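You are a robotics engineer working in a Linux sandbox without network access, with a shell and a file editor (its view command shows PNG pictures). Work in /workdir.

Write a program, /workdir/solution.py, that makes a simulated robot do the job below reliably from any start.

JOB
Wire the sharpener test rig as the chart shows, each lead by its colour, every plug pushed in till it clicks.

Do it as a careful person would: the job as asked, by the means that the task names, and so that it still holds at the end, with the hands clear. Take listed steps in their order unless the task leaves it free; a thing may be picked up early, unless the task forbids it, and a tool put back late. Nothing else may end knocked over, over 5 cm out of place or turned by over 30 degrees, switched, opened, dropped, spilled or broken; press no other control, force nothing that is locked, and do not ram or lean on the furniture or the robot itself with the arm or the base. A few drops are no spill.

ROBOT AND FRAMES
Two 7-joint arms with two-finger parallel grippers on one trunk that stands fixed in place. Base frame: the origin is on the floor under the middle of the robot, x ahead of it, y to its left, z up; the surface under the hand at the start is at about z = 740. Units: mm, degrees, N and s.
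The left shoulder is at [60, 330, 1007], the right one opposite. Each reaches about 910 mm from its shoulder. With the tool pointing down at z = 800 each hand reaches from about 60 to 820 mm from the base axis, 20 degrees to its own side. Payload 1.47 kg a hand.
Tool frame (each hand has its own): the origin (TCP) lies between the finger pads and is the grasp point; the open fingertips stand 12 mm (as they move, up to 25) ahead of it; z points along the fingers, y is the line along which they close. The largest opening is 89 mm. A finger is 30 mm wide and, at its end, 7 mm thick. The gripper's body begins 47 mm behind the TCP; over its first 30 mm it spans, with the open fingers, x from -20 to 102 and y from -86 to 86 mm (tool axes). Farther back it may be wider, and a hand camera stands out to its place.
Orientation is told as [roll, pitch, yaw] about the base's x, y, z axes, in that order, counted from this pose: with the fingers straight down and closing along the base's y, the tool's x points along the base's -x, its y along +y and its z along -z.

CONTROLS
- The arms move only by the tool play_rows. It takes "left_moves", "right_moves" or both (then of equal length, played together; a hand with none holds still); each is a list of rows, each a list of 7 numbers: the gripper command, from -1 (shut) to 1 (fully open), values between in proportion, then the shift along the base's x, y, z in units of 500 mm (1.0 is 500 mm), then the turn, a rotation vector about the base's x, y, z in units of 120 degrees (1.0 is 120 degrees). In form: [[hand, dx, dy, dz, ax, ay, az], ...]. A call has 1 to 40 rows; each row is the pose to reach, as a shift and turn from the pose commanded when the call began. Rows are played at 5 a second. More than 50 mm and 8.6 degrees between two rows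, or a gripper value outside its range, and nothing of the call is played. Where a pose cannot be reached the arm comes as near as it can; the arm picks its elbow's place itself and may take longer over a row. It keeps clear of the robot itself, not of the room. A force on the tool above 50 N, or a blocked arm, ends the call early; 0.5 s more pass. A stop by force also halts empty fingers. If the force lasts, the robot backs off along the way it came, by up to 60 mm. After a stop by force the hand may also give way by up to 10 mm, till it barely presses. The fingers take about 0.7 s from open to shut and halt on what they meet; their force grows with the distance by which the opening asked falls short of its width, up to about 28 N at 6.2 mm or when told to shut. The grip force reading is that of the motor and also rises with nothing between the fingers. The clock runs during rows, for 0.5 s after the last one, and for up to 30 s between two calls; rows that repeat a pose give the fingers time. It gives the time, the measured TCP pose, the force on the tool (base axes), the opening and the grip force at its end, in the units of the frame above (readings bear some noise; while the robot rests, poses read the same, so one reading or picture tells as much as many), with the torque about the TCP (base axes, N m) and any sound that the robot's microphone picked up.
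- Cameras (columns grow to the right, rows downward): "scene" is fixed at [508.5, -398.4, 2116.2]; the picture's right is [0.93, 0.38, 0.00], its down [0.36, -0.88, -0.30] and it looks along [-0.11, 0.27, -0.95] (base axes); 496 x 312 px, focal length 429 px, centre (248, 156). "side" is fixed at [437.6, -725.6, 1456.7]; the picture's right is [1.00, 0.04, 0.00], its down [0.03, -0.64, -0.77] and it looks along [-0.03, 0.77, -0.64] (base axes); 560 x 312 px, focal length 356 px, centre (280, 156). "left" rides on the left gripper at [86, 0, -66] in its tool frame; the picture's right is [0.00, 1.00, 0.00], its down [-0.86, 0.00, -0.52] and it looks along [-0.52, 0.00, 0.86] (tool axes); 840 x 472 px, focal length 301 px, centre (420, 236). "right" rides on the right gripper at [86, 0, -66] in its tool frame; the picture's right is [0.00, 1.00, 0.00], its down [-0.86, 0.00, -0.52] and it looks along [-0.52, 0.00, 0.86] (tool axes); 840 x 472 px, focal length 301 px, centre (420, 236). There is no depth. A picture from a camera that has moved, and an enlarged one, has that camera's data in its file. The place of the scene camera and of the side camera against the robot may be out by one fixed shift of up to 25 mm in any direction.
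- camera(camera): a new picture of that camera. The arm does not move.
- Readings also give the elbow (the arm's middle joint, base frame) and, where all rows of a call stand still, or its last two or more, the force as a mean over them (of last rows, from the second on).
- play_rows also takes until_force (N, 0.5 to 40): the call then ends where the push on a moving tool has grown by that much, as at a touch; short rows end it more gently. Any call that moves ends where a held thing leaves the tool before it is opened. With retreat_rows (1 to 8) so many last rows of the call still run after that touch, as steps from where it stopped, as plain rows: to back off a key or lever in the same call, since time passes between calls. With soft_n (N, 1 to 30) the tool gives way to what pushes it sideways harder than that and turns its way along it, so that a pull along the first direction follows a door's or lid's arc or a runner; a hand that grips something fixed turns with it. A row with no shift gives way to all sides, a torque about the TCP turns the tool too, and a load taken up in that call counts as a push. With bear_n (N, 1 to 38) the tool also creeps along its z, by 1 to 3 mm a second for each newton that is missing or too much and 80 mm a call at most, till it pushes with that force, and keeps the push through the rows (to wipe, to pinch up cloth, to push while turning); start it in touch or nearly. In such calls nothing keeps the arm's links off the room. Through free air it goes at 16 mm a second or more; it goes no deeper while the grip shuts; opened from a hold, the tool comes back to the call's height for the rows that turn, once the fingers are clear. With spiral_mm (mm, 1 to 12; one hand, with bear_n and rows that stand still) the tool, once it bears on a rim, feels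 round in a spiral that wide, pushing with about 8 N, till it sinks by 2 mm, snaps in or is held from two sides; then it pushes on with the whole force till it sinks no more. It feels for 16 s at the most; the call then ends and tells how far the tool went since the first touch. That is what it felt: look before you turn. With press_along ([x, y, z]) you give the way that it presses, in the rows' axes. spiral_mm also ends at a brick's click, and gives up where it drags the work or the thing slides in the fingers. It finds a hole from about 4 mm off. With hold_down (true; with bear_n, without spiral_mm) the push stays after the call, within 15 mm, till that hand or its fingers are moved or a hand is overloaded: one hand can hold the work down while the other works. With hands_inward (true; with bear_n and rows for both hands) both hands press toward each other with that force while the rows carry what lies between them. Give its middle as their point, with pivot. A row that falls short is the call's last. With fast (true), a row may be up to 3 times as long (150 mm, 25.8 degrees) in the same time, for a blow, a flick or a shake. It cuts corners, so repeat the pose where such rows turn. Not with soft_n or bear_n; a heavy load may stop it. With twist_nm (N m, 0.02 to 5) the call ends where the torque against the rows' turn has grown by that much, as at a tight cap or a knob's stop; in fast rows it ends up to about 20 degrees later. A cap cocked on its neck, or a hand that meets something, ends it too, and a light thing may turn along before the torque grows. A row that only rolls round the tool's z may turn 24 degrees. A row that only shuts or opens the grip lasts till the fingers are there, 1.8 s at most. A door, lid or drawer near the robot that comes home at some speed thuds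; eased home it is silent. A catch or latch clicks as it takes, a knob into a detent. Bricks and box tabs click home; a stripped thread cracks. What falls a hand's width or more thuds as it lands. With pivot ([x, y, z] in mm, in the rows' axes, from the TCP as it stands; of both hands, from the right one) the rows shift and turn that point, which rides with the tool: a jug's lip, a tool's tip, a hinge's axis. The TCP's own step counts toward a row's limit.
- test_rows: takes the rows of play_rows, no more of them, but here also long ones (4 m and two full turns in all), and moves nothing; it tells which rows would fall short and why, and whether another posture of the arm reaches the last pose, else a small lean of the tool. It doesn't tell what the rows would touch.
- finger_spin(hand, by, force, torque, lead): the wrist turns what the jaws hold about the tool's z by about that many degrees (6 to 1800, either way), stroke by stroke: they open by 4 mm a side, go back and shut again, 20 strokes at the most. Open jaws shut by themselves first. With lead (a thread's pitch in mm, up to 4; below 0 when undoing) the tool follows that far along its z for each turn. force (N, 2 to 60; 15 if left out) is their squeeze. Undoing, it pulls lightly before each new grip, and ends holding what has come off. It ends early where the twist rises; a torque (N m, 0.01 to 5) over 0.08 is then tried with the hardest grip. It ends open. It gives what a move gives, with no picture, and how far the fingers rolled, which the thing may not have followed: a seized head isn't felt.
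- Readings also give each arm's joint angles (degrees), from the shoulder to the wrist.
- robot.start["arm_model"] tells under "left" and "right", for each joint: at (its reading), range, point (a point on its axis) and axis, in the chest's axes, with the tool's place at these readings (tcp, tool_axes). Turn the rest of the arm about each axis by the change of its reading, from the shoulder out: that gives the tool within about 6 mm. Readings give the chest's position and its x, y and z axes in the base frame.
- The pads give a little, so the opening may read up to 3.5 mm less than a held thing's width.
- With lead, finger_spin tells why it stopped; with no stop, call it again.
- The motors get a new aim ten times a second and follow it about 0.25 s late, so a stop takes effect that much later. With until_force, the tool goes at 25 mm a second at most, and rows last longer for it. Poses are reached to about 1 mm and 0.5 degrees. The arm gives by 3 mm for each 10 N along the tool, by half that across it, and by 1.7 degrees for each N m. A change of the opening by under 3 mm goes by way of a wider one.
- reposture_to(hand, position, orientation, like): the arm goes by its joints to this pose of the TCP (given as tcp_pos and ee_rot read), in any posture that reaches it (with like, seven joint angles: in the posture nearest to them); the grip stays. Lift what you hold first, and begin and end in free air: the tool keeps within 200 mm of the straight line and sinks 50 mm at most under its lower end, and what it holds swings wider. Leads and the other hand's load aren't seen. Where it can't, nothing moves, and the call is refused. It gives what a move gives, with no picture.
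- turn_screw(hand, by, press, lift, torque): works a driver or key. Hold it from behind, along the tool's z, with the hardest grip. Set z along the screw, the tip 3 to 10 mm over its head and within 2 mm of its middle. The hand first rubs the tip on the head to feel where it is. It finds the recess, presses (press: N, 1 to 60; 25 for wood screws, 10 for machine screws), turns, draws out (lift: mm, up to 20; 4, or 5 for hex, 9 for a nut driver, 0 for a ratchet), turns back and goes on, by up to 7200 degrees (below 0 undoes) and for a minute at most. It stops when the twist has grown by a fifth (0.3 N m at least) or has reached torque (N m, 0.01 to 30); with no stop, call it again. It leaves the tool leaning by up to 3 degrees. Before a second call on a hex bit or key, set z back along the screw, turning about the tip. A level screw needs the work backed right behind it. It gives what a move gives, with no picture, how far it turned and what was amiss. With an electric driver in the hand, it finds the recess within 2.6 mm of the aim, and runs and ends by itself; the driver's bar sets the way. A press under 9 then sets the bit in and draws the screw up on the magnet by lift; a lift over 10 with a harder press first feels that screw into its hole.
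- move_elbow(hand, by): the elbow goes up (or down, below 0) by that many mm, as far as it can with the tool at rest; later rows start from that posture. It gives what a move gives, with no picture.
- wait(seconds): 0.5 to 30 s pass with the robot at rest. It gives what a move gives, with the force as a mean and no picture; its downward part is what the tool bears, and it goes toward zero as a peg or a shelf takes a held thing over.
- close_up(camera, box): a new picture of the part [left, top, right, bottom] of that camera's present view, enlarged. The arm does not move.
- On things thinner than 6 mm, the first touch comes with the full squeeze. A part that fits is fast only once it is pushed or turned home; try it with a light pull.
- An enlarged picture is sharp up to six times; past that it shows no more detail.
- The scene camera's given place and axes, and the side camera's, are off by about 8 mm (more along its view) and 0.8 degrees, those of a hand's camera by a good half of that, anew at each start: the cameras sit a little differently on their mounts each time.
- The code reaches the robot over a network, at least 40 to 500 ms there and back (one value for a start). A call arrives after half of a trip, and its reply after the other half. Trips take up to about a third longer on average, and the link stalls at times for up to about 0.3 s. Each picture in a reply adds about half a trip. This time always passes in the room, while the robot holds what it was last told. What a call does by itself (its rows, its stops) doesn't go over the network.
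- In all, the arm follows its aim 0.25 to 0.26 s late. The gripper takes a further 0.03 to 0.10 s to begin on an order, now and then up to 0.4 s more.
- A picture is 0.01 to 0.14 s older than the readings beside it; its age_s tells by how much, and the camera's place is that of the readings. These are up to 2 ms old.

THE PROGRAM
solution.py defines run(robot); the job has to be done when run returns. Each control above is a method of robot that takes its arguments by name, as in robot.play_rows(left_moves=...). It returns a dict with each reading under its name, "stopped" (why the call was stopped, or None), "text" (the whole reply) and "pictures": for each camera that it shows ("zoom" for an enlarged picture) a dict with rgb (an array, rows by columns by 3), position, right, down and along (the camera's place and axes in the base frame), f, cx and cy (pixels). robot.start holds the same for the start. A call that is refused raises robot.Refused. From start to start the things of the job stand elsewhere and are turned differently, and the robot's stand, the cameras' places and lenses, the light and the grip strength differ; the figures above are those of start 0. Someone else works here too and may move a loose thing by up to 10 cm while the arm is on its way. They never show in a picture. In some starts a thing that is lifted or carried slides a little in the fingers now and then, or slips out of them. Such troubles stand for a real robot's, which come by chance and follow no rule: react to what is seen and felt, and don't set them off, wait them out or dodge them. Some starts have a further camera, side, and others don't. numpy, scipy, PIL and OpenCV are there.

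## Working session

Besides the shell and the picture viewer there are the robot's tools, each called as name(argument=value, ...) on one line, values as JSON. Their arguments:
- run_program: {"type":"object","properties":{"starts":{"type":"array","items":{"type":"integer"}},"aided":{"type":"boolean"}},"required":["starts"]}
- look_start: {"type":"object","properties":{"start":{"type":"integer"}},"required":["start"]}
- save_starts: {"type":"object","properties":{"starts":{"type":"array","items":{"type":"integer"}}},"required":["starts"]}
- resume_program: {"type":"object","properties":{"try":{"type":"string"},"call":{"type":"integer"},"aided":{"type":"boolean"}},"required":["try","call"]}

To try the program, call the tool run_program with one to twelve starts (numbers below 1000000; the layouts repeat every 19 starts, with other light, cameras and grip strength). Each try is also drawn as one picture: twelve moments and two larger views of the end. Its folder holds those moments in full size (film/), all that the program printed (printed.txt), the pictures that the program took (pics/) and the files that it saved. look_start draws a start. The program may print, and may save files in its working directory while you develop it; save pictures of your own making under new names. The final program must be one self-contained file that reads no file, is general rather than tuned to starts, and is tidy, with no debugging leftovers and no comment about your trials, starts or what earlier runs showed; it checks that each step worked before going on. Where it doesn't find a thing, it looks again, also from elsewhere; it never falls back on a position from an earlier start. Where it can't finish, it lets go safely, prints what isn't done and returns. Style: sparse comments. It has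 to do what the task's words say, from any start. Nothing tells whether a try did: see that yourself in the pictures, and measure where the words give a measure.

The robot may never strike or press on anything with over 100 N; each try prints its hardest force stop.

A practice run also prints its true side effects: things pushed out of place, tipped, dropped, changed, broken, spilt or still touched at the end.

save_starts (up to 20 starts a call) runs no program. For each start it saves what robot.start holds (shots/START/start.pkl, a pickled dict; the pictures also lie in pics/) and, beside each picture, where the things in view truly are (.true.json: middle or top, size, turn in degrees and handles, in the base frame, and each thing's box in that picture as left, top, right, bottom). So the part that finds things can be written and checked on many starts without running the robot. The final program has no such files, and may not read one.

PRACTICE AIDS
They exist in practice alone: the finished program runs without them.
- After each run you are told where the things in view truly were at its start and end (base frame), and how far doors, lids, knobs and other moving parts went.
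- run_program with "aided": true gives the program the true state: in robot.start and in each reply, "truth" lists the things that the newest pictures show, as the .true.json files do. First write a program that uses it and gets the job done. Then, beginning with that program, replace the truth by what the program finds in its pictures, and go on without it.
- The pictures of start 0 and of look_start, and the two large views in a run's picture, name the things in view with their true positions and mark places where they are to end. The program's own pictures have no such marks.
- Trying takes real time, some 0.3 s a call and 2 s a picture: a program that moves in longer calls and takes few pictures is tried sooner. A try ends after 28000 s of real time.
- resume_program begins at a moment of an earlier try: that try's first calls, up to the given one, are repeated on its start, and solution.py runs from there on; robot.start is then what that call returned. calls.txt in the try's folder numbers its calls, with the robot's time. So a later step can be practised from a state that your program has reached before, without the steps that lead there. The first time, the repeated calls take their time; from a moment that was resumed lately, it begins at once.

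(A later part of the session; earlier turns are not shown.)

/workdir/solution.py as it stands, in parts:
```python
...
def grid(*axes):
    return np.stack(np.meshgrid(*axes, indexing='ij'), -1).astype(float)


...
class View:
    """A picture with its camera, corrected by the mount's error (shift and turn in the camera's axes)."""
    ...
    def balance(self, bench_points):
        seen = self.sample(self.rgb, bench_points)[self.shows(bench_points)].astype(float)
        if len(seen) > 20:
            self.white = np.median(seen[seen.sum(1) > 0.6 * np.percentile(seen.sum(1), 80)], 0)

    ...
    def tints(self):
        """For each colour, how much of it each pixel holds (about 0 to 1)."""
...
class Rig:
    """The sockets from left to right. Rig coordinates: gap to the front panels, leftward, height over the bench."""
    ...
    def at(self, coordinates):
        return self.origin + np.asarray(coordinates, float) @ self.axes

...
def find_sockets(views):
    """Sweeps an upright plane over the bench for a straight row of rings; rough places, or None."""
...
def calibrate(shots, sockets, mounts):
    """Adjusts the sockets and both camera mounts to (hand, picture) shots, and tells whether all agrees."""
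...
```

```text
        #197 play_rows {'stopped': 'stopped in row 13 (right hand): the force on the tool changed by as much as was asked; the commanded pose now '}
352s #197 enter  -> [ 601.5 -144.3  805.    15.1    0. ] | at [ 579.5 -144.7  805.6   15.1   -0.2] w 14.1 F [ 1.2 -0.1 -0.7]
        #198 play_rows {'stopped': 'stopped in row 9 (right hand): the force on the tool changed by as much as was asked; the commanded pose now l', 'heard': 'snap'}
356s #199 push_home  -> True | at [ 599.7 -145.   806.    15.    -0.1] w 14.1 F [-0.5 -2.7  0.3]
--- 363s #205 home [0, 1, 2, 3, 4, 5, 6, 7] out {0: 0.8, 1: -0.1, 2: 0.0, 3: 1.3, 4: 1.4, 5: 1.9, 6: 1.9, 7: 2.0} 2 views
real 674

start 28: the program ran to its end; ended at 701 s after 370 calls; force stops 0; side effects: none; picture: runs/013_start28/film.png
truly, at the start (base frame, mm): red lead middle [357.0, 56.0, 745.0]; red plug middle [479.0, 62.0, 747.0], turned -114.0 degrees; red plug middle [433.0, -40.0, 747.0], turned -114.0 degrees; yellow lead middle [360.0, 164.0, 744.0]; yellow plug middle [473.0, 218.0, 747.0], turned -91.0 degrees; yellow plug middle [464.0, 108.0, 747.0], turned -89.0 degrees; green lead middle [329.0, -240.0, 743.0]; green plug middle [414.0, -155.0, 747.0], turned -75.0 degrees; green plug middle [452.0, -264.0, 747.0], turned -74.0 degrees; blue lead middle [335.0, -130.0, 744.0]; blue plug middle [452.0, -93.0, 747.0], turned -99.0 degrees; blue plug middle [433.0, -201.0, 747.0], turned -99.0 degrees
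truly, at the end (base frame, mm): red lead middle [419.0, 166.0, 763.0]; red plug middle [520.0, 240.0, 785.0], turned -90.0 degrees; red plug middle [520.0, 80.0, 785.0], turned -90.0 degrees; yellow lead middle [428.0, 29.0, 765.0]; yellow plug middle [520.0, 140.0, 785.0], turned -90.0 degrees; yellow plug middle [520.0, -80.0, 785.0], turned -90.0 degrees; green lead middle [429.0, -133.0, 767.0]; green plug middle [520.0, -20.0, 785.0], turned -90.0 degrees; green plug middle [519.0, -245.0, 785.0], turned -90.0 degrees; blue lead middle [420.0, -270.0, 766.0]; blue plug middle [520.0, -185.0, 785.0], turned -90.0 degrees; blue plug middle [520.0, -360.0, 785.0], turned -90.0 degrees
, 6, 7] out {0: 0.2, 1: -0.6, 2: -0.6, 4: 0.7, 6: 1.1, 7: 1.0} 2 views
       Move(24 left s3 <[ 410.3 -219.9  746.9] y-14 p0.2> )
       Move(30 right s3 <[ 410.3 -219.9  746.9] y-14 p0.2> )
       Move(307 left s5 <[ 322.9 -189.4  746.3] y76 p-4.1> )
632s #333 approach [Move(24 left s3 <[ 410.3 -219.9  746.9] y-14 p0.2> )] -> True | at [ 400.1 -218.   999.4   14.1  -14.2] w 19.5 F [ 0.1  0.  -0.3]
634s #335 aim  -> True | at [ 400.3 -214.8  848.3   13.8  -14.1] w 19.5 F [ 0.2 -0.7 -0.3]
639s #338 take_hold  -> True | at [ 398.6 -217.1  769.1   14.   -13.7] w 13.6 F [ 0.3  0.  -0.6]
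652s #339 carry  -> True | at [457.2 -21.2 806.1  14.1   0.3] w 13.6 F [ 0.2  0.2 -0.2]
652s #340 held_plug  -> <[466.7 -21.3 784.3] y0 p-0.9> | at [457.2 -21.2 806.1  14.1   0.3] w 13.6 F [ 0.2  0.2 -0.2]
656s #341 enter  -> [499.4 -21.3 806.1  15.    0.1] | at [478.  -20.2 805.9  14.8   0.4] w 13.6 F [-3.2  0.9  1.6]
        #342 play_rows {'stopped': 'stopped in row 8 (left hand): the force on the tool changed by as much as was asked; the commanded pose now li'}
        #344 play_rows {'heard': 'snap'}
662s #345 push_home  -> True | at [500.3 -20.5 803.9  14.3   0.2] w 13.6 F [-4.1  1.9 -1. ]
     found blue [<[ 322.9 -188.9  746. ] y76 p-3.7>] [0.98]
--- 669s #351 home [0, 1, 2, 3, 4, 6, 7] out {0: 0.5, 1: -0.2, 2: -0.2, 3: 0.7, 4: 1.0, 6: 1.6, 7: 1.0} 2 views
       Move(58 left s5 <[ 322.9 -188.9  746. ] y76 p-3.7> )
673s #353 approach [Move(58 left s5 <[ 322.9 -188.9  746. ] y76 p-3.7> )] -> True | at [ 320.2 -198.7 1000.2   14.1   75.9] w 19.4 F [ 0.5  0.1 -0.2]
675s #355 aim  -> True | at [ 319.6 -199.3  848.9   13.8   75.4] w 19.4 F [-0.4 -0.2  0.4]
680s #358 take_hold  -> True | at [ 321.1 -199.1  768.1   14.2   76. ] w 14.0 F [-2.1  1.4  2.2]
684s #359 carry  -> True | at [ 457.1 -184.6  805.3   13.8    0.2] w 14.0 F [-0.7  0.4  0.3]
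684s #360 held_plug  -> <[ 468.9 -184.5  783.4] y0 p-0.9> | at [ 457.1 -184.6  805.3   13.8    0.2] w 14.0 F [-0.7  0.4  0.3]
687s #361 enter  -> [ 497.3 -186.3  806.3   14.7    0.1] | at [ 478.2 -186.4  805.5   14.6    0.6] w 14.0 F [-3.9  3.3  1. ]
        #363 play_rows {'stopped': 'stopped in row 2 (left hand): the force on the tool changed by as much as was asked; the commanded pose now li', 'heard': 'snap'}
692s #364 push_home  -> True | at [ 498.6 -186.   804.9   12.9    0.1] w 14.0 F [0.  1.3 1. ]
--- 700s #370 home [0, 1, 2, 3, 4, 5, 6, 7] out {0: 0.7, 1: -0.1, 2: 0.0, 3: 0.8, 4: 1.0, 5: 1.3, 6: 1.6, 7: 1.4} 2 views
real 1367

start 29: the program ran to its end; ended at 471 s after 266 calls; force stops 0; side effects: none; picture: runs/013_start29/film.png
truly, at the start (base frame, mm): red lead middle [410.0, 55.0, 743.0]; red plug middle [520.0, 110.0, 747.0], turned -90.0 degrees; red plug middle [520.0, 0.0, 747.0], turned -90.0 degrees; yellow lead middle [353.0, 126.0, 744.0]; yellow plug middle [466.0, 169.0, 747.0], turned -96.0 degrees; yellow plug middle [456.0, 61.0, 747.0], turned -97.0 degrees; green lead middle [287.0, -294.0, 742.0]; green plug middle [356.0, -193.0, 747.0], turned -61.0 degrees; green plug middle [409.0, -289.0, 747.0], turned -61.0 degrees; blue lead middle [376.0, -84.0, 743.0]; blue plug middle [495.0, -56.0, 747.0], turned -104.0 degrees; blue plug middle [469.0, -163.0, 747.0], turned -104.0 degrees
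truly, at the end (base frame, mm): red lead middle [467.0, 207.0, 764.0]; red plug middle [570.0, 290.0, 785.0], turned -90.0 degrees; red plug middle [570.0, 130.0, 785.0], turned -90.0 degrees; yellow lead middle [482.0, 96.0, 768.0]; yellow plug middle [570.0, 190.0, 785.0], turned -90.0 degrees; yellow plug middle [570.0, -30.0, 785.0], turned -90.0 degrees; green lead middle [477.0, -82.0, 772.0]; green plug middle [570.0, 30.0, 785.0], turned -90.0 degrees; green plug middle [569.0, -195.0, 785.0], turned -90.0 degrees; blue lead middle [469.0, -223.0, 765.0]; blue plug middle [570.0, -135.0, 785.0], turned -90.0 degrees; blue plug middle [570.0, -310.0, 785.0], turned -90.0 degrees
ap'}
388s #222 push_home  -> True | at [ 549.1 -195.   807.7   13.9   -0.8] w 13.9 F [-1.3  2.6 -0.6]
     found red [<[484.1 179.5 747.9] y-19 p-3.0>] [0.9]
     found red [<[484.  179.6 748. ] y-23 p0.6>] [0.9]
--- 406s #233 home [1, 2, 3, 4, 5, 6, 7] out {1: -0.9, 2: -1.0, 3: 0.0, 4: 0.4, 5: 0.3, 6: 0.8, 7: 0.3} 4 views
       Move(774 left s0 <[484.  179.6 748. ] y-23 p0.6> LAY b45 grip [441.8 194.9 766.6   0.  169.4] end [408.6 240.5 766.6   0.  179.9])
       Move(782 left s0 <[484.  179.6 748. ] y-23 p0.6> LAY b55 grip [431.9 196.2 766.6   0.  172.4] end [398.6 240.5 766.6   0.  179.9])
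       Move(798 left s0 <[484.  179.6 748. ] y-23 p0.6> LAY b65 grip [421.9 196.5 766.6   0.  178.4] end [393.6 240.5 766.6   0.  179.9])
       Move(806 left s0 <[484.  179.6 748. ] y-23 p0.6> LAY b55 grip [431.9 196.2 766.6   0.   -7.6] end [398.6 240.5 766.6   0.   -0.1])
413s #235 approach [Move(774 left s0 <[484.  179.6 748. ] y-23 p0.6> LAY b45 grip [441.8 194.9 766.6   0.  169.4] end [408.6 240.5 766.6   0.  179.9])] -> True | at [442.1 195.4 999.6  -0.  169.6] w 19.5 F [ 1.1  0.4 -0.1]
415s #237 aim  -> True | at [440.1 195.3 847.7   0.2 169.5] w 19.5 F [-0.5  0.5  0.3]
419s #240 take_hold  -> True | at [442.7 197.  765.4   0.3 169.4] w 3.2 F [ 0.2  0.4 -0.6]
428s #241 carry  -> True | at [ 406.   237.4  781.3   -0.2 -179.9] w 3.2 F [-0.1 -0.1  1.1]
     found red [<[451.6 257.3 748.9] y18 p0.1>] [0.99]
--- 439s #248 home [1, 2, 3, 4, 5, 6, 7] out {1: -0.2, 2: -0.5, 3: 0.3, 4: 0.4, 5: 0.1, 6: 0.3, 7: 0.4} 2 views
       Move(46 left s0 <[451.6 257.3 748.9] y18 p0.1> )
443s #250 approach [Move(46 left s0 <[451.6 257.3 748.9] y18 p0.1> )] -> True | at [441.1 254.3 998.6  14.2  17.4] w 19.7 F [ 0.5 -0.6  0.3]
444s #252 aim  -> True | at [445.7 256.5 851.5  13.8  17.6] w 19.7 F [-0.1 -0.8  0.9]
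449s #255 take_hold  -> True | at [439.3 252.5 769.9  14.2  17.5] w 13.9 F [-0.1 -0.3  0.9]
456s #256 carry  -> True | at [505.4 291.5 803.8  14.   -0. ] w 13.9 F [ 0.1 -0.7 -0.5]
456s #257 held_plug  -> <[519.  291.4 781.9] y0 p0.1> | at [505.4 291.5 803.8  14.   -0. ] w 13.9 F [ 0.1 -0.7 -0.5]
460s #258 enter  -> [546.1 289.9 807.5  13.9  -0.1] | at [527.4 288.5 808.7  13.5  -0.1] w 13.9 F [-2.6 -0.3  0.1]
        #259 play_rows {'heard': 'snap'}
463s #260 push_home  -> True | at [547.  289.3 807.4  13.3  -0.1] w 13.9 F [-3.8  0.3 -1.9]
--- 471s #266 home [0, 1, 2, 3, 4, 5, 6, 7] out {0: 0.3, 1: -0.3, 2: -0.8, 3: 0.1, 4: -0.1, 5: -0.5, 6: -0.6, 7: -0.6} 2 views
real 894

start 30: the program ran to its end; ended at 728 s after 362 calls; force stops 0; side effects: none; picture: runs/013_start30/film.png
truly, at the start (base frame, mm): red lead middle [394.0, 218.0, 743.0]; red plug middle [499.0, 282.0, 747.0], turned -86.0 degrees; red plug middle [506.0, 172.0, 747.0], turned -85.0 degrees; yellow lead middle [352.0, 255.0, 744.0]; yellow plug middle [438.0, 338.0, 747.0], turned -71.0 degrees; yellow plug middle [473.0, 245.0, 747.0], turned -71.0 degrees; green lead middle [358.0, -42.0, 743.0]; green plug middle [478.0, -65.0, 747.0], turned -128.0 degrees; green plug middle [411.0, -152.0, 747.0], turned -128.0 degrees; blue lead middle [467.0, 12.0, 743.0]; blue plug middle [557.0, 91.0, 747.0], turned -73.0 degrees; blue plug middle [588.0, -14.0, 747.0], turned -73.0 degrees
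truly, at the end (base frame, mm): red lead middle [518.0, 358.0, 762.0]; red plug middle [619.0, 440.0, 785.0], turned -90.0 degrees; red plug middle [620.0, 280.0, 785.0], turned -90.0 degrees; yellow lead middle [527.0, 234.0, 770.0]; yellow plug middle [620.0, 340.0, 785.0], turned -90.0 degrees; yellow plug middle [620.0, 120.0, 785.0], turned -90.0 degrees; green lead middle [528.0, 68.0, 768.0]; green plug middle [620.0, 180.0, 785.0], turned -90.0 degrees; green plug middle [620.0, -45.0, 785.0], turned -90.0 degrees; blue lead middle [521.0, -68.0, 762.0]; blue plug middle [620.0, 15.0, 785.0], turned -90.0 degrees; blue plug middle [620.0, -160.0, 785.0], turned -90.0 degrees
: 1.3, 5: 1.6, 6: 1.6, 7: 1.3} 4 views
       Move(828 left s0 <[552.4 312.7 747.7] y-27 p0.0> LAY b65 grip [493.  338.4 765.9   0.  164.9] end [443.3 393.9 765.9   0.  180.1])
       Move(842 left s0 <[552.4 312.7 747.7] y-27 p0.0> LAY b75 grip [483.2 340.5 765.9   0.  167.9] end [443.3 393.9 765.9   0.  180.1])
       Move(850 left s0 <[552.4 312.7 747.7] y-27 p0.0> LAY b55 grip [502.6 335.8 765.9   0.  161.9] end [448.3 393.9 765.9   0.  180.1])
       Move(855 left s0 <[552.4 312.7 747.7] y-27 p0.0> LAY b55 grip [502.6 335.8 765.9   0.  143.9] end [448.3 393.9 765.9   0.  162.1])
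666s #329 approach [Move(828 left s0 <[552.4 312.7 747.7] y-27 p0.0> LAY b65 grip [493.  338.4 765.9   0.  164.9] end [443.3 393.9 765.9   0.  180.1])] -> True | at [493.  338.6 999.6   0.1 164.8] w 19.6 F [-0.4  0.   0.1]
668s #331 aim  -> True | at [489.3 338.9 843.7   0.2 164.8] w 19.6 F [0.2 0.  0.3]
673s #334 take_hold  -> True | at [494.7 338.8 766.    0.1 165. ] w 3.2 F [-0.6 -0.1 -0.6]
682s #335 carry  -> True | at [ 444.1  395.4  779.7   -0.1 -179.7] w 3.2 F [-0.4  0.   0.6]
     found red [<[508.4 401.8 747.7] y10 p-4.1>] [0.99]
--- 693s #342 home [1, 2, 3, 4, 5, 6, 7] out {1: 0.3, 2: 0.3, 3: 0.9, 4: 1.9, 5: 1.2, 6: 1.6, 7: 1.2} 2 views
       Move(94 left s0 <[508.4 401.8 747.7] y10 p-4.1> )
696s #344 approach [Move(94 left s0 <[508.4 401.8 747.7] y10 p-4.1> )] -> True | at [497.7 399.9 999.2  14.   10.1] w 20.3 F [-0.6 -0.1 -0.9]
698s #346 aim  -> True | at [500.7 404.6 847.4  13.8  10.2] w 20.3 F [ 0.  -0.6 -0.1]
703s #349 take_hold  -> True | at [498.2 398.7 771.7  13.8   9.7] w 14.0 F [0.  0.  1.1]
710s #350 carry  -> True | at [553.9 440.  807.6  14.    0.3] w 14.0 F [ 0.6 -1.2 -0.5]
710s #351 held_plug  -> <[561.9 440.  785.7] y0 p-4.2> | at [553.9 440.  807.6  14.    0.3] w 14.0 F [ 0.6 -1.2 -0.5]
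        #352 play_rows {'stopped': 'stopped in row 13 (left hand): the force on the tool changed by as much as was asked; the commanded pose now l'}
714s #352 enter  -> [599.8 439.8 806.   18.2   0.1] | at [579.  440.2 805.8  18.1  -0. ] w 14.0 F [1.  0.4 0.1]
        #353 play_rows {'stopped': 'stopped in row 8 (left hand): the force on the tool changed by as much as was asked; the commanded pose now li'}
        #355 play_rows {'heard': 'snap'}
720s #356 push_home  -> True | at [602.2 440.2 803.7  16.    0.1] w 13.6 F [ 2.5 -1.3  4.1]
--- 728s #362 home [0, 1, 2, 3, 4, 5, 6, 7] out {0: 1.3, 1: 0.3, 2: 0.2, 3: 0.7, 4: 1.5, 5: 1.1, 6: 1.2, 7: 1.1} 2 views
real 1398
```

```bash
cd /workdir; cat > summ.py <<'EOF'
import sys,re,os
for d in sys.argv[1:]:
    f=d+'/trace.txt' if os.path.exists(d+'/trace.txt') else d+'/printed.txt'
    print('==',d); line=''
    for l in open(f):
        l=l.rstrip()
        m=re.match(r'(\d+)s #(\d+) (\w+) (.*?)-> (.*?) \| at',l)
        if m:
            t,n,name,arg,res=m.groups()
            if name=='approach':
                if line: print(line)
                a=re.match(r'\[Move\((\d+) (\w+) s(\d) <\[(.*?)\] y(-?\d+) p(\S+?)> (LAY b-?\d+)?',arg)
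                line=f"{t}s #{n} {a[2][0]} s{a[3]} c{a[1]} ({','.join(str(round(float(x))) for x in a[4].split())}) y{a[5]} {a[7] or ''}"+('' if res=='True' else ' NOAPPROACH')
            elif res in('False','None') : line+=f' {name}#{n}!'
            elif name=='push_home': line+=' OK'
            elif name=='held_plug':
                p=float(re.search(r' p(\S+)>',res)[1])
                if abs(p)>4: line+=f' pitch{p:.0f}'
        elif 'heard' in l and "'snap'" not in l: line+=' '+l.split()[0]+re.search(r"'heard': '(.*?)'",l)[1]
        elif 'stopped' in l and 'as much as was asked' not in l and 'it sank' not in l: line+=' ['+l.split()[0]+' '+l.split('):')[-1][:40]+']'
        elif l.startswith(('Not done','Traceback','REFUSED')): line+=' '+l[:100]
    print(line)
EOF
python3 summ.py runs/013_start19 runs/013_start20 runs/013_start22 runs/013_start23; python3 summ.py runs/013_start25 | head -20
```

```text
== runs/013_start19
 survey#13! read_chart#14!
35s #21 r s4 c192 (444,159,748) y35  OK
70s #40 l s1 c55 (379,200,747) y70  OK
106s #59 r s7 c252 (430,-140,748) y20  OK
142s #78 l s0 c459 (454,24,748) y11  carry#84! give_up#86!
192s #99 r s2 c486 (461,-91,748) y-41  OK
239s #118 l s5 c50 (363,-43,750) y97  push_home#130!
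274s #138 l s5 c20 (508,-135,786) y0  OK
315s #160 l s0 c801 (431,195,748) y55 LAY b-33
344s #175 l s0 c44 (418,281,747) y48  OK Not done: no plug that is still loose can be seen and reached. Sockets without a plug clicked home, 
== runs/013_start20
 survey#13! read_chart#14!
37s #21 r s4 c150 (491,69,746) y12  OK
77s #40 l s1 c42 (469,160,746) y62  OK
112s #59 r s7 c442 (438,-190,746) y11  OK
148s #78 l s5 c421 (419,-113,748) y70  pitch-4 OK
218s #107 l s0 c608 (531,-29,746) y21  carry#113! give_up#115!
273s #128 r s2 c752 (473,-27,747) y-17 LAY b35
305s #143 r s3 c181 (465,-278,746) y-27  carry#149! give_up#151! [#153  the force on the tool passed its limit ]
364s #166 r s5 c43 (555,-186,785) y1  push_home#175!
391s #183 r s6 c193 (418,-370,746) y-50  OK
424s #201 r s3 c12 (481,-160,746) y6  OK
466s #219 r s2 c296 (388,-8,747) y-19  OK
505s #237 r s5 c311 (559,-186,784) y0  push_home#246!
550s #260 r s5 c642 (558,-186,785) y1  push_home#269!
593s #283 r s5 c943 (559,-186,785) y1  OK Not done: no plug that is still loose can be seen and reached. Sockets without a plug clicked home, 
== runs/013_start22
 survey#13! read_chart#14!
36s #21 r s7 c353 (505,10,747) y-0  OK
70s #40 l s5 c122 (469,32,748) y45  OK
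100s #58 l s4 c378 (500,344,747) y14  OK
130s #76 l s1 c265 (444,335,746) y54  OK
180s #102 r s2 c757 (464,155,747) y1 LAY b35
219s #118 l s3 c188 (463,-68,748) y16  carry#124! give_up#126! [#128  the force on the tool passed its limit ] [#129  the force on the tool passed its limit ] [#130  the force on the tool passed its limit ] [#131  the force on the tool passed its limit ] [#133  the force on the tool passed its limit ] [#134  the force on the tool passed its limit ] [#135  the force on the tool passed its limit ] [#137  the force on the tool passed its limit ] [#138  the force on the tool passed its limit ] [#139  the force on the tool passed its limit ] REFUSED reposture_to {'hand': 'right', 'position': [449.8942574147287, 29.858512103819677, 1059.5205 REFUSED reposture_to {'hand': 'right', 'position': [449.8942574147287, 29.858512103819677, 1059.5205
276s #148 l s3 c207 (477,4,746) y9  take_hold#153!
316s #166 r s5 c0 (554,14,786) y1  push_home#175!
342s #183 r s6 c264 (493,-166,748) y-22  OK
380s #201 r s5 c300 (558,14,786) y1  OK
425s #223 l s2 c574 (384,224,747) y-1  OK
473s #246 r s3 c812 (492,23,748) y0 LAY b75
511s #262 l s3 c38 (469,84,748) y12  OK
563s #286 l s0 c844 (515,286,747) y-49 LAY b75
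594s #301 l s0 c98 (469,397,747) y8  OK
== runs/013_start23
 survey#13! read_chart#14!
35s #22 l s0 c226 (492,-56,747) y11  OK
67s #41 r s2 c48 (431,-56,747) y-81  OK
119s #65 r s7 c651 (447,-71,748) y-63  OK
166s #84 l s5 c121 (436,-98,749) y72  push_home#100!
215s #109 r s5 c41 (557,-184,786) y-0  OK
238s #125 l s1 c233 (372,107,749) y19  OK
290s #151 r s3 c500 (369,-137,747) y-66  OK
341s #176 l s4 c752 (423,82,748) y-3 LAY b35
368s #191 l s4 c74 (458,15,747) y-6  OK
414s #214 r s6 c1160 (488,83,748) y15  carry#220! give_up#222! [#224  the force on the tool passed its limit ]
461s #237 r s6 c1413 (468,98,748) y30  #242thud take_hold#242!
498s #256 r s6 c1444 (486,98,750) y24  carry#262! give_up#264!
550s #278 r s6 c191 (484,-50,775) y-67  [#284  the held thing left the tool; the comma] carry#284! give_up#284!
591s #298 r s6 c780 (488,-102,755) y-76 LAY b-33
621s #313 r s6 c31 (456,-122,748) y-53  OK
== runs/013_start25
 survey#13! read_chart#14!
34s #21 r s6 c392 (606,-159,749) y-4  held_plug#28! enter#28! give_up#30!
63s #38 r s6 c359 (568,-150,746) y0  held_plug#45! enter#45! give_up#47!
92s #56 l s3 c387 (616,-49,747) y-5  held_plug#63! enter#63! give_up#65!
127s #73 l s3 c178 (533,198,746) y33  held_plug#80! enter#80! give_up#82!
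162s #90 l s3 c178 (560,209,746) y30  held_plug#97! enter#97! give_up#99!
220s #112 r s7 c490 (601,-92,747) y-5  held_plug#119! enter#119! give_up#121!
251s #130 l s4 c364 (599,154,749) y14  held_plug#137! enter#137! give_up#139!
302s #152 r s4 c571 (538,26,747) y-19  held_plug#159! enter#159! give_up#161!
352s #174 l s1 c495 (566,225,748) y30  held_plug#181! enter#181! give_up#183!
402s #196 r s4 c654 (544,34,748) y-45  held_plug#203! enter#203! give_up#205!
435s #213 r s4 c392 (567,124,748) y3  held_plug#220! enter#220! give_up#222!
490s #235 l s5 c577 (588,-15,747) y44  held_plug#242! enter#242! give_up#244!
522s #252 l s1 c314 (561,233,748) y14  held_plug#259! enter#259! give_up#261!
556s #270 r s5 c439 (566,-42,748) y5  held_plug#277! enter#277! give_up#279!
588s #287 r s5 c409 (566,-69,749) y2  held_plug#294! enter#294! give_up#296!
618s #304 r s5 c423 (558,1,750) y18  held_plug#311! enter#311! give_up#313!
656s #322 l s1 c484 (567,278,748) y4  held_plug#329! enter#329! give_up#331!
685s #339 l s4 c443 (572,129,748) y-15  held_plug#346! enter#346! give_up#348!
```

View /workdir/runs/013_start19/film.png

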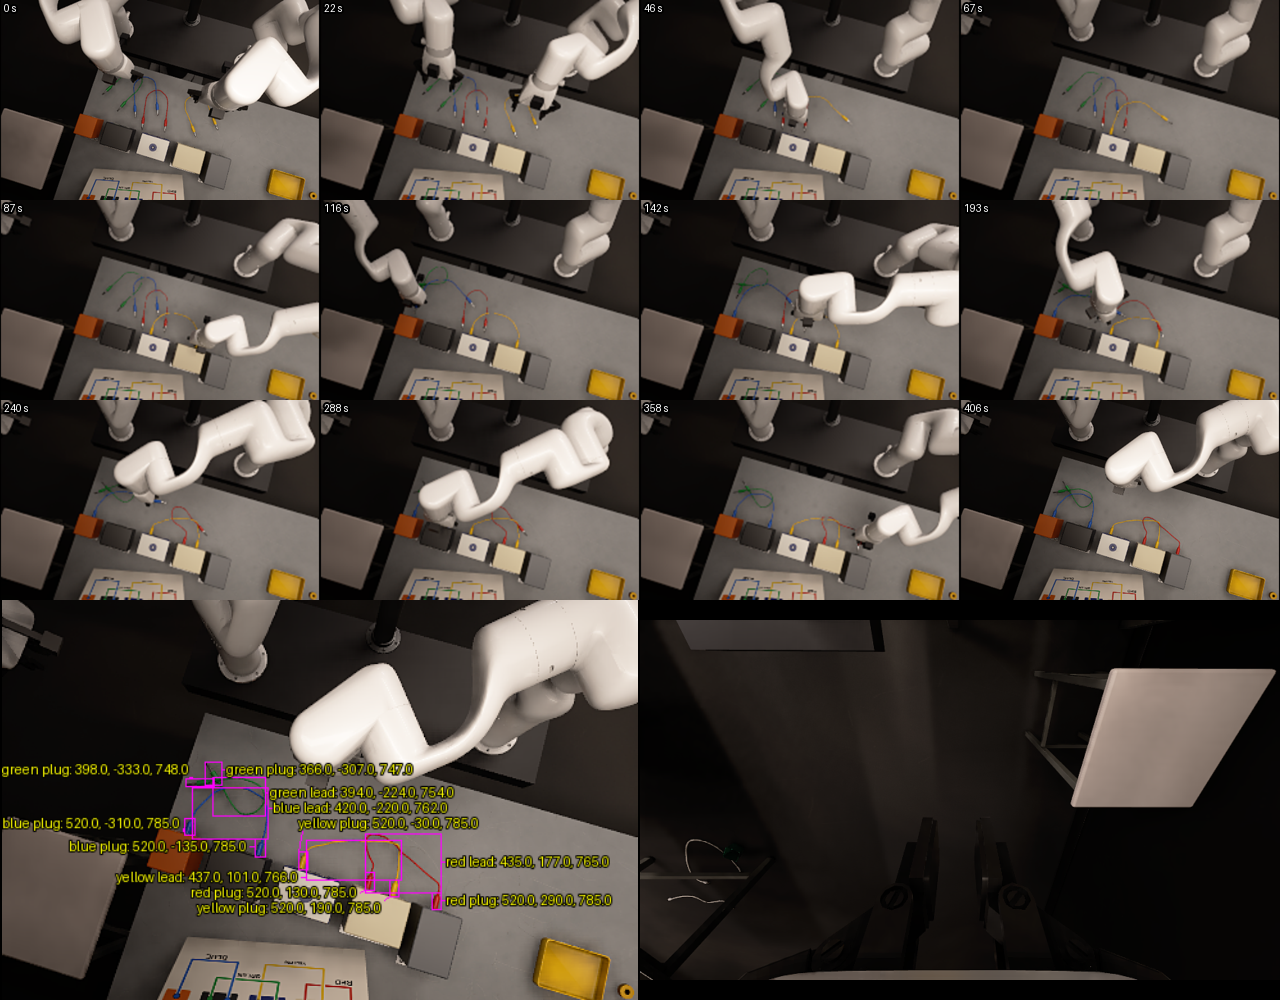

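```bash
cd /workdir && grep -m12 "found" runs/013_start19/printed.txt; head -8 runs/013_start25/printed.txt; cat > ld.py <<'EOF'
import pickle, time, types, sys
from PIL import Image
exec(open('solution.py').read())
find_plugs=_find
def load(r): return pickle.load(open(f'runs/{r}/log.pkl','rb'))
def pic(log,n):
    name,kw,r,t=log[n-1]; p=r['pictures']; return p.get('zoom') or p[kw['camera']]
def calib(r):
    import os
    f=f'runs/{r}/cal.pkl'
    if os.path.exists(f): s,m=pickle.load(open(f,'rb')); return Rig(s),m
    start,log=load(r)
    shots=[(kw['camera'], x['pictures'][kw['camera']]) for n,kw,x,t in log[:13] if n=='camera']
    s=find_sockets([View(p) for _,p in shots[:2]])
    _,m,ok=calibrate(shots,s,{'left':np.zeros(6),'right':np.zeros(6)})
    s=find_sockets([View(p,m[h]) for h,p in shots[:2]+shots[-2:]])
    rig,m,ok=calibrate(shots,s,m); pickle.dump((rig.sockets,m),open(f,'wb')); return rig,m
def bench(rig): return rig.at(grid(np.arange(30, 290, 10), np.arange(-320, 400, 10), [0])[:, :, 0])
def view(log,n,rig,m,white=None):
    v=View(pic(log,n),m[log[n-1][1]['camera']],white)
    if log[n-1][0]=='camera': v.balance(bench(rig))
    return v
def cams(log,a,b): return [(i+1,l[0],l[1]['camera']) for i,l in enumerate(log) if a<=i+1<=b and l[0] in('camera','close_up')]
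def save(name,*imgs,cols=2):
    h=max(i.shape[0] for i in imgs); w=max(i.shape[1] for i in imgs)
    out=np.zeros((h*((len(imgs)+cols-1)//cols),w*cols,3),np.uint8)
    for k,i in enumerate(imgs):
        if i.ndim==2: i=np.dstack([np.clip(i*200,0,255).astype(np.uint8)]*3)
        out[k//cols*h:k//cols*h+i.shape[0],k%cols*w:k%cols*w+i.shape[1]]=i
    Image.fromarray(out).save('v/'+name+'.png')
EOF
cat > t22.py <<'EOF'
exec(open('ld.py').read())
s,log=load('013_start19'); rig,m=calib('013_start19'); print(cams(log,14,30))
n=cams(log,15,21)[-1][0]; n0=cams(log,15,21)[0][0]
v=view(log,n0,rig,m); print(v.white)
s,log2=load('013_start25'); rig2,m2=calib('013_start25'); print(cams(log2,14,30))
w=view(log2,cams(log2,14,30)[-2][0],rig2,m2); z=view(log2,28,rig2,m2,w.white); print(w.white)
save('a',v.rgb,v.tints['green'],z.rgb,z.tints['green'])
EOF
python3 t22.py
```

```text
     found red [<[454.6  23.5 748.3] y11 p0.1>, <[473.8 -84.8 748.5] y10 p0.5>] [0.99, 0.99]
     found yellow [<[379.3 247.7 747.9] y36 p-0.2>, <[443.9 158.7 748.2] y35 p0.6>] [0.99, 0.98]
     found green [<[ 425.7 -201.4  748.8] y-25 p-1.0>, <[ 370.9 -293.7  748.7] y-29 p0.1>] [0.99, 0.99]
     found blue [<[390.1 -38.1 748.5] y22 p-0.2>, <[ 429.5 -139.8  748.6] y20 p0.2>] [0.99, 0.99]
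     found red [<[454.9  23.7 748.1] y11 p0.4>, <[474.1 -84.6 748.1] y10 p1.0>] [0.99, 0.99]
     found yellow [<[378.7 200.  747.4] y70 p2.3>] [0.99]
     found green [<[ 425.8 -201.3  748.7] y-25 p-1.0>, <[ 370.9 -293.7  748.4] y-30 p0.2>] [0.99, 0.99]
     found blue [<[390.1 -38.  748.2] y22 p0.4>, <[ 429.8 -139.7  748.1] y20 p0.3>] [0.99, 0.99]
     found red [<[454.9  23.7 747.5] y10 p0.9>, <[474.4 -84.6 747.6] y10 p0.6>] [0.99, 0.99]
     found green [<[ 425.9 -201.2  748.4] y-25 p-0.9>, <[ 371.  -293.   748.8] y-30 p1.1>] [0.99, 0.98]
     found blue [<[390.3 -38.1 747.4] y22 p0.2>, <[ 430.  -139.9  747.6] y20 p0.7>] [0.99, 0.99]
     found red [<[454.4  23.7 748.4] y11 p0.7>, <[473.6 -84.5 748.4] y10 p0.9>] [0.98, 0.99]
[[ 677.1  676.8  676.8  676.5  676.4  676.3  676.2  676. ]
 [ 344.8  244.2  183.7   83.3   22.6  -82.8 -143.1 -258.8]
 [ 784.7  784.6  784.6  784.7  784.6  784.7  784.7  784.8]] [array([ -1.7,   1.2, -14.5,   0.2,   0.2,  -0.1]), array([ 7.9,  4.3,  2. , -0.1,  0.1, -0.6])]
10s #13 survey  -> None | at [ 527.2 -137.6 1060.7   31.8   -1.4] w 88.7 F [ 0.3  0.6 -0.4]
10s #14 read_chart  -> None | at [ 527.2 -137.6 1060.7   31.8   -1.4] w 88.7 F [ 0.3  0.6 -0.4]
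     found red [<[531.5  72.6 748.3] y-16 p0.5>, <[502.9 -23.3 748.6] y-9 p1.2>] [0.99, 0.99]
     found yellow [<[574.3 261.  747.3] y14 p-0.2>, <[599.5 153.7 747.7] y14 p-0.0>] [0.99, 0.99]
     found green [<[615.4 -49.4 748.5] y-3 p0.3>, <[ 606.2 -159.2  748.8] y-4 p0.3>] [0.99, 0.99]
[(14, 'close_up', 'left'), (17, 'camera', 'right'), (19, 'camera', 'right'), (23, 'camera', 'right'), (28, 'close_up', 'right')]
[137. 128. 126.]
[(14, 'close_up', 'left'), (17, 'camera', 'right'), (19, 'camera', 'right'), (23, 'camera', 'right'), (28, 'close_up', 'right')]
[114. 115. 112.]
```

View /workdir/v/a.png

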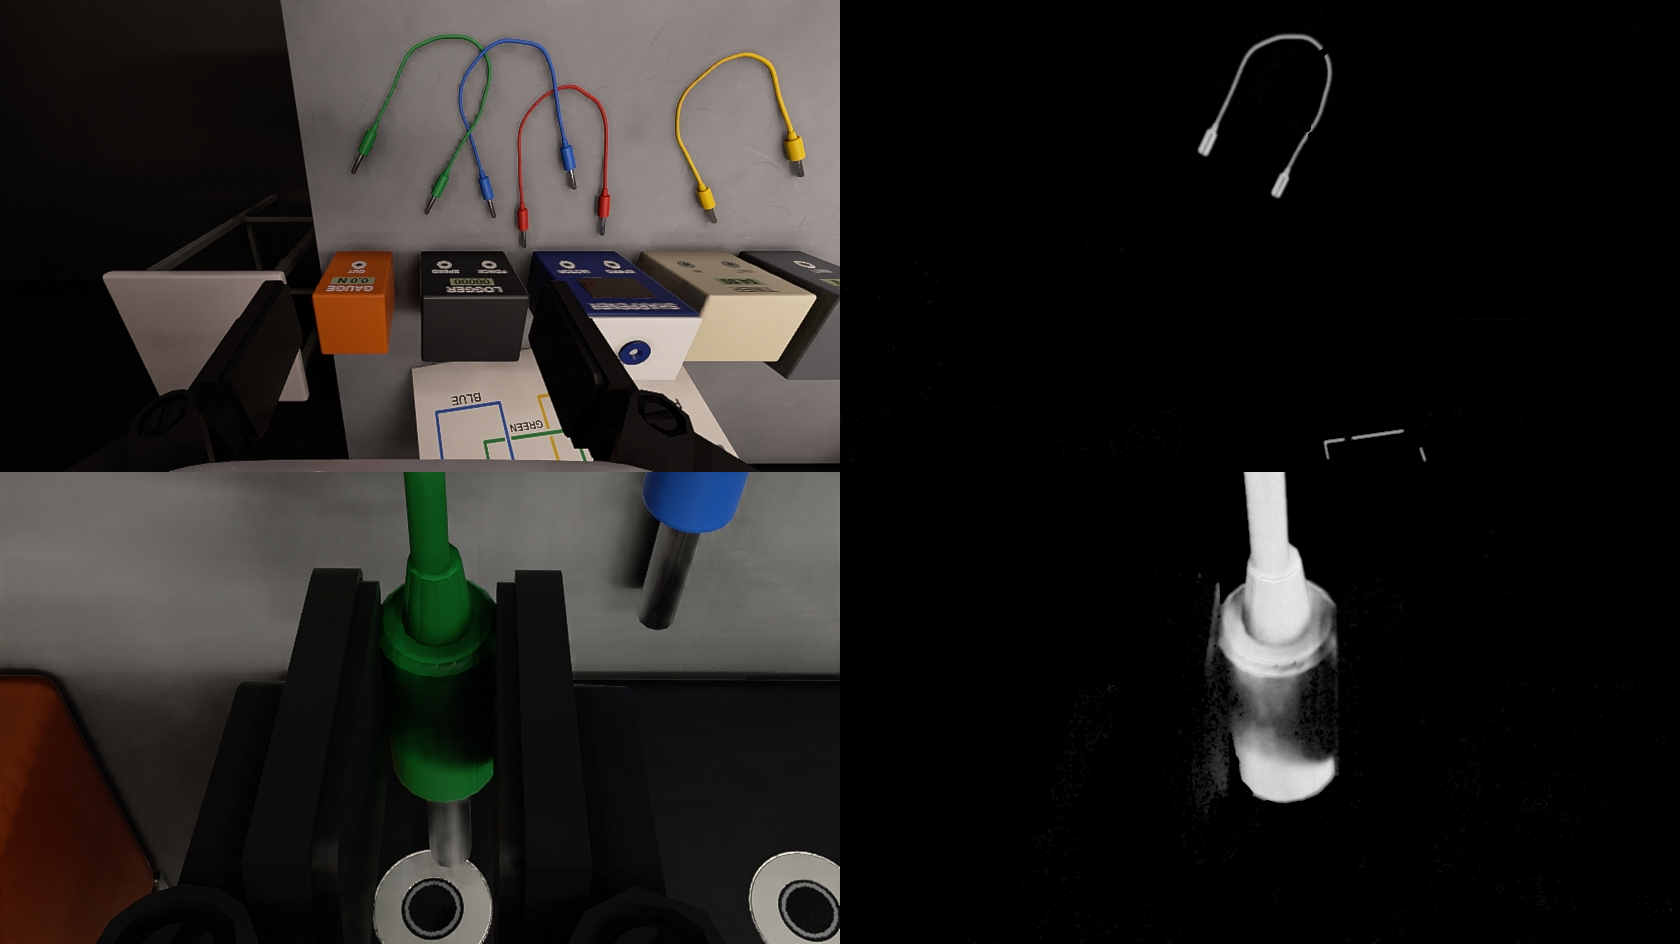

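```bash
cd /workdir && cat > t23.py <<'EOF'
exec(open('ld.py').read())
ims=[]
for r,a,b in (('013_start19',186,205),('013_start20',293,312),('013_start25',744,754)):
    s,log=load(r); rig,m=calib(r); c=cams(log,a,b); print(c)
    ims+= [view(log,c[i][0],rig,m).rgb for i in ((1,2) if r!='013_start25' else (2,3))]
save('a',*ims)
EOF
python3 t23.py; grep -n "found green" runs/013_start19/printed.txt | cut -c1-150;  grep -n "found red" runs/013_start20/printed.txt | cut -c1-150
```

```text
[(189, 'camera', 'left'), (191, 'camera', 'left'), (194, 'camera', 'right'), (196, 'camera', 'right'), (198, 'camera', 'right'), (200, 'camera', 'right'), (203, 'camera', 'left'), (205, 'camera', 'left')]
[(296, 'camera', 'right'), (298, 'camera', 'right'), (301, 'camera', 'left'), (303, 'camera', 'left'), (305, 'camera', 'left'), (307, 'camera', 'left'), (310, 'camera', 'right'), (312, 'camera', 'right')]
[(747, 'camera', 'left'), (749, 'camera', 'left'), (752, 'camera', 'right'), (754, 'camera', 'right')]
8:     found green [<[ 425.7 -201.4  748.8] y-25 p-1.0>, <[ 370.9 -293.7  748.7] y-29 p0.1>] [0.99, 0.99]
25:     found green [<[ 425.8 -201.3  748.7] y-25 p-1.0>, <[ 370.9 -293.7  748.4] y-30 p0.2>] [0.99, 0.99]
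41:     found green [<[ 425.9 -201.2  748.4] y-25 p-0.9>, <[ 371.  -293.   748.8] y-30 p1.1>] [0.99, 0.98]
57:     found green [<[ 394.6 -331.7  750.5] y-7 p-3.9>] [0.78]
73:     found green [] []
76:     found green [] []
92:     found green [] []
108:     found green [] []
120:     found green [] []
122:     found green [] []
133:     found green [] []
145:     found green [] []
146:     found green [] []
147:     found green [] []
148:     found green [] []
6:     found red [<[531.7 -29.2 745.8] y21 p0.6>, <[ 572.3 -131.4  746.1] y22 p2.5>] [0.99, 0.98]
24:     found red [<[531.4 -29.2 746.1] y21 p1.1>, <[ 571.9 -131.4  746.3] y22 p2.7>] [0.99, 0.98]
41:     found red [<[530.6 -29.2 746.5] y22 p1.1>, <[ 569.9 -131.6  747.7] y23 p5.0>] [0.99, 0.95]
57:     found red [<[530.9 -29.3 747. ] y21 p0.6>, <[ 571.7 -130.4  747.3] y21 p2.5>] [0.99, 0.98]
77:     found red [<[530.8 -29.4 746.4] y21 p1.1>, <[ 571.  -130.5  747.6] y22 p4.4>] [0.99, 0.95]
79:     found red [<[531.  -29.3 746.3] y21 p1.4>, <[ 571.5 -130.5  747.1] y21 p3.2>] [0.99, 0.96]
95:     found red [<[483.5 131.2 745.4] y18 p0.4>, <[473.2 -27.7 746.1] y-17 p-0.1>] [0.91, 0.91]
97:     found red [<[483.5 131.  746.5] y19 p-0.5>, <[472.7 -27.3 747. ] y-17 p1.4>] [0.92, 0.93]
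109:     found red [<[470.3 126.1 746.8] y8 p1.5>, <[388.4  -8.2 746.6] y-19 p-0.0>] [0.92, 0.99]
126:     found red [<[470.1 126.1 746.6] y9 p1.9>, <[388.2  -8.2 746.7] y-19 p0.4>] [0.88, 0.99]
138:     found red [<[470.6 126.1 746.9] y8 p1.8>, <[388.4  -8.2 747. ] y-19 p0.3>] [0.92, 0.99]
153:     found red [<[470.6 126.1 746.3] y9 p1.4>, <[388.6  -8.4 746.7] y-19 p0.1>] [0.91, 0.99]
168:     found red [<[470.4 125.9 747. ] y8 p2.4>, <[388.3  -8.2 747. ] y-19 p0.2>] [0.91, 0.99]
182:     found red [] []
191:     found red [] []
192:     found red [] []
201:     found red [] []
202:     found red [] []
211:     found red [] []
212:     found red [] []
213:     found red [] []
214:     found red [] []
```

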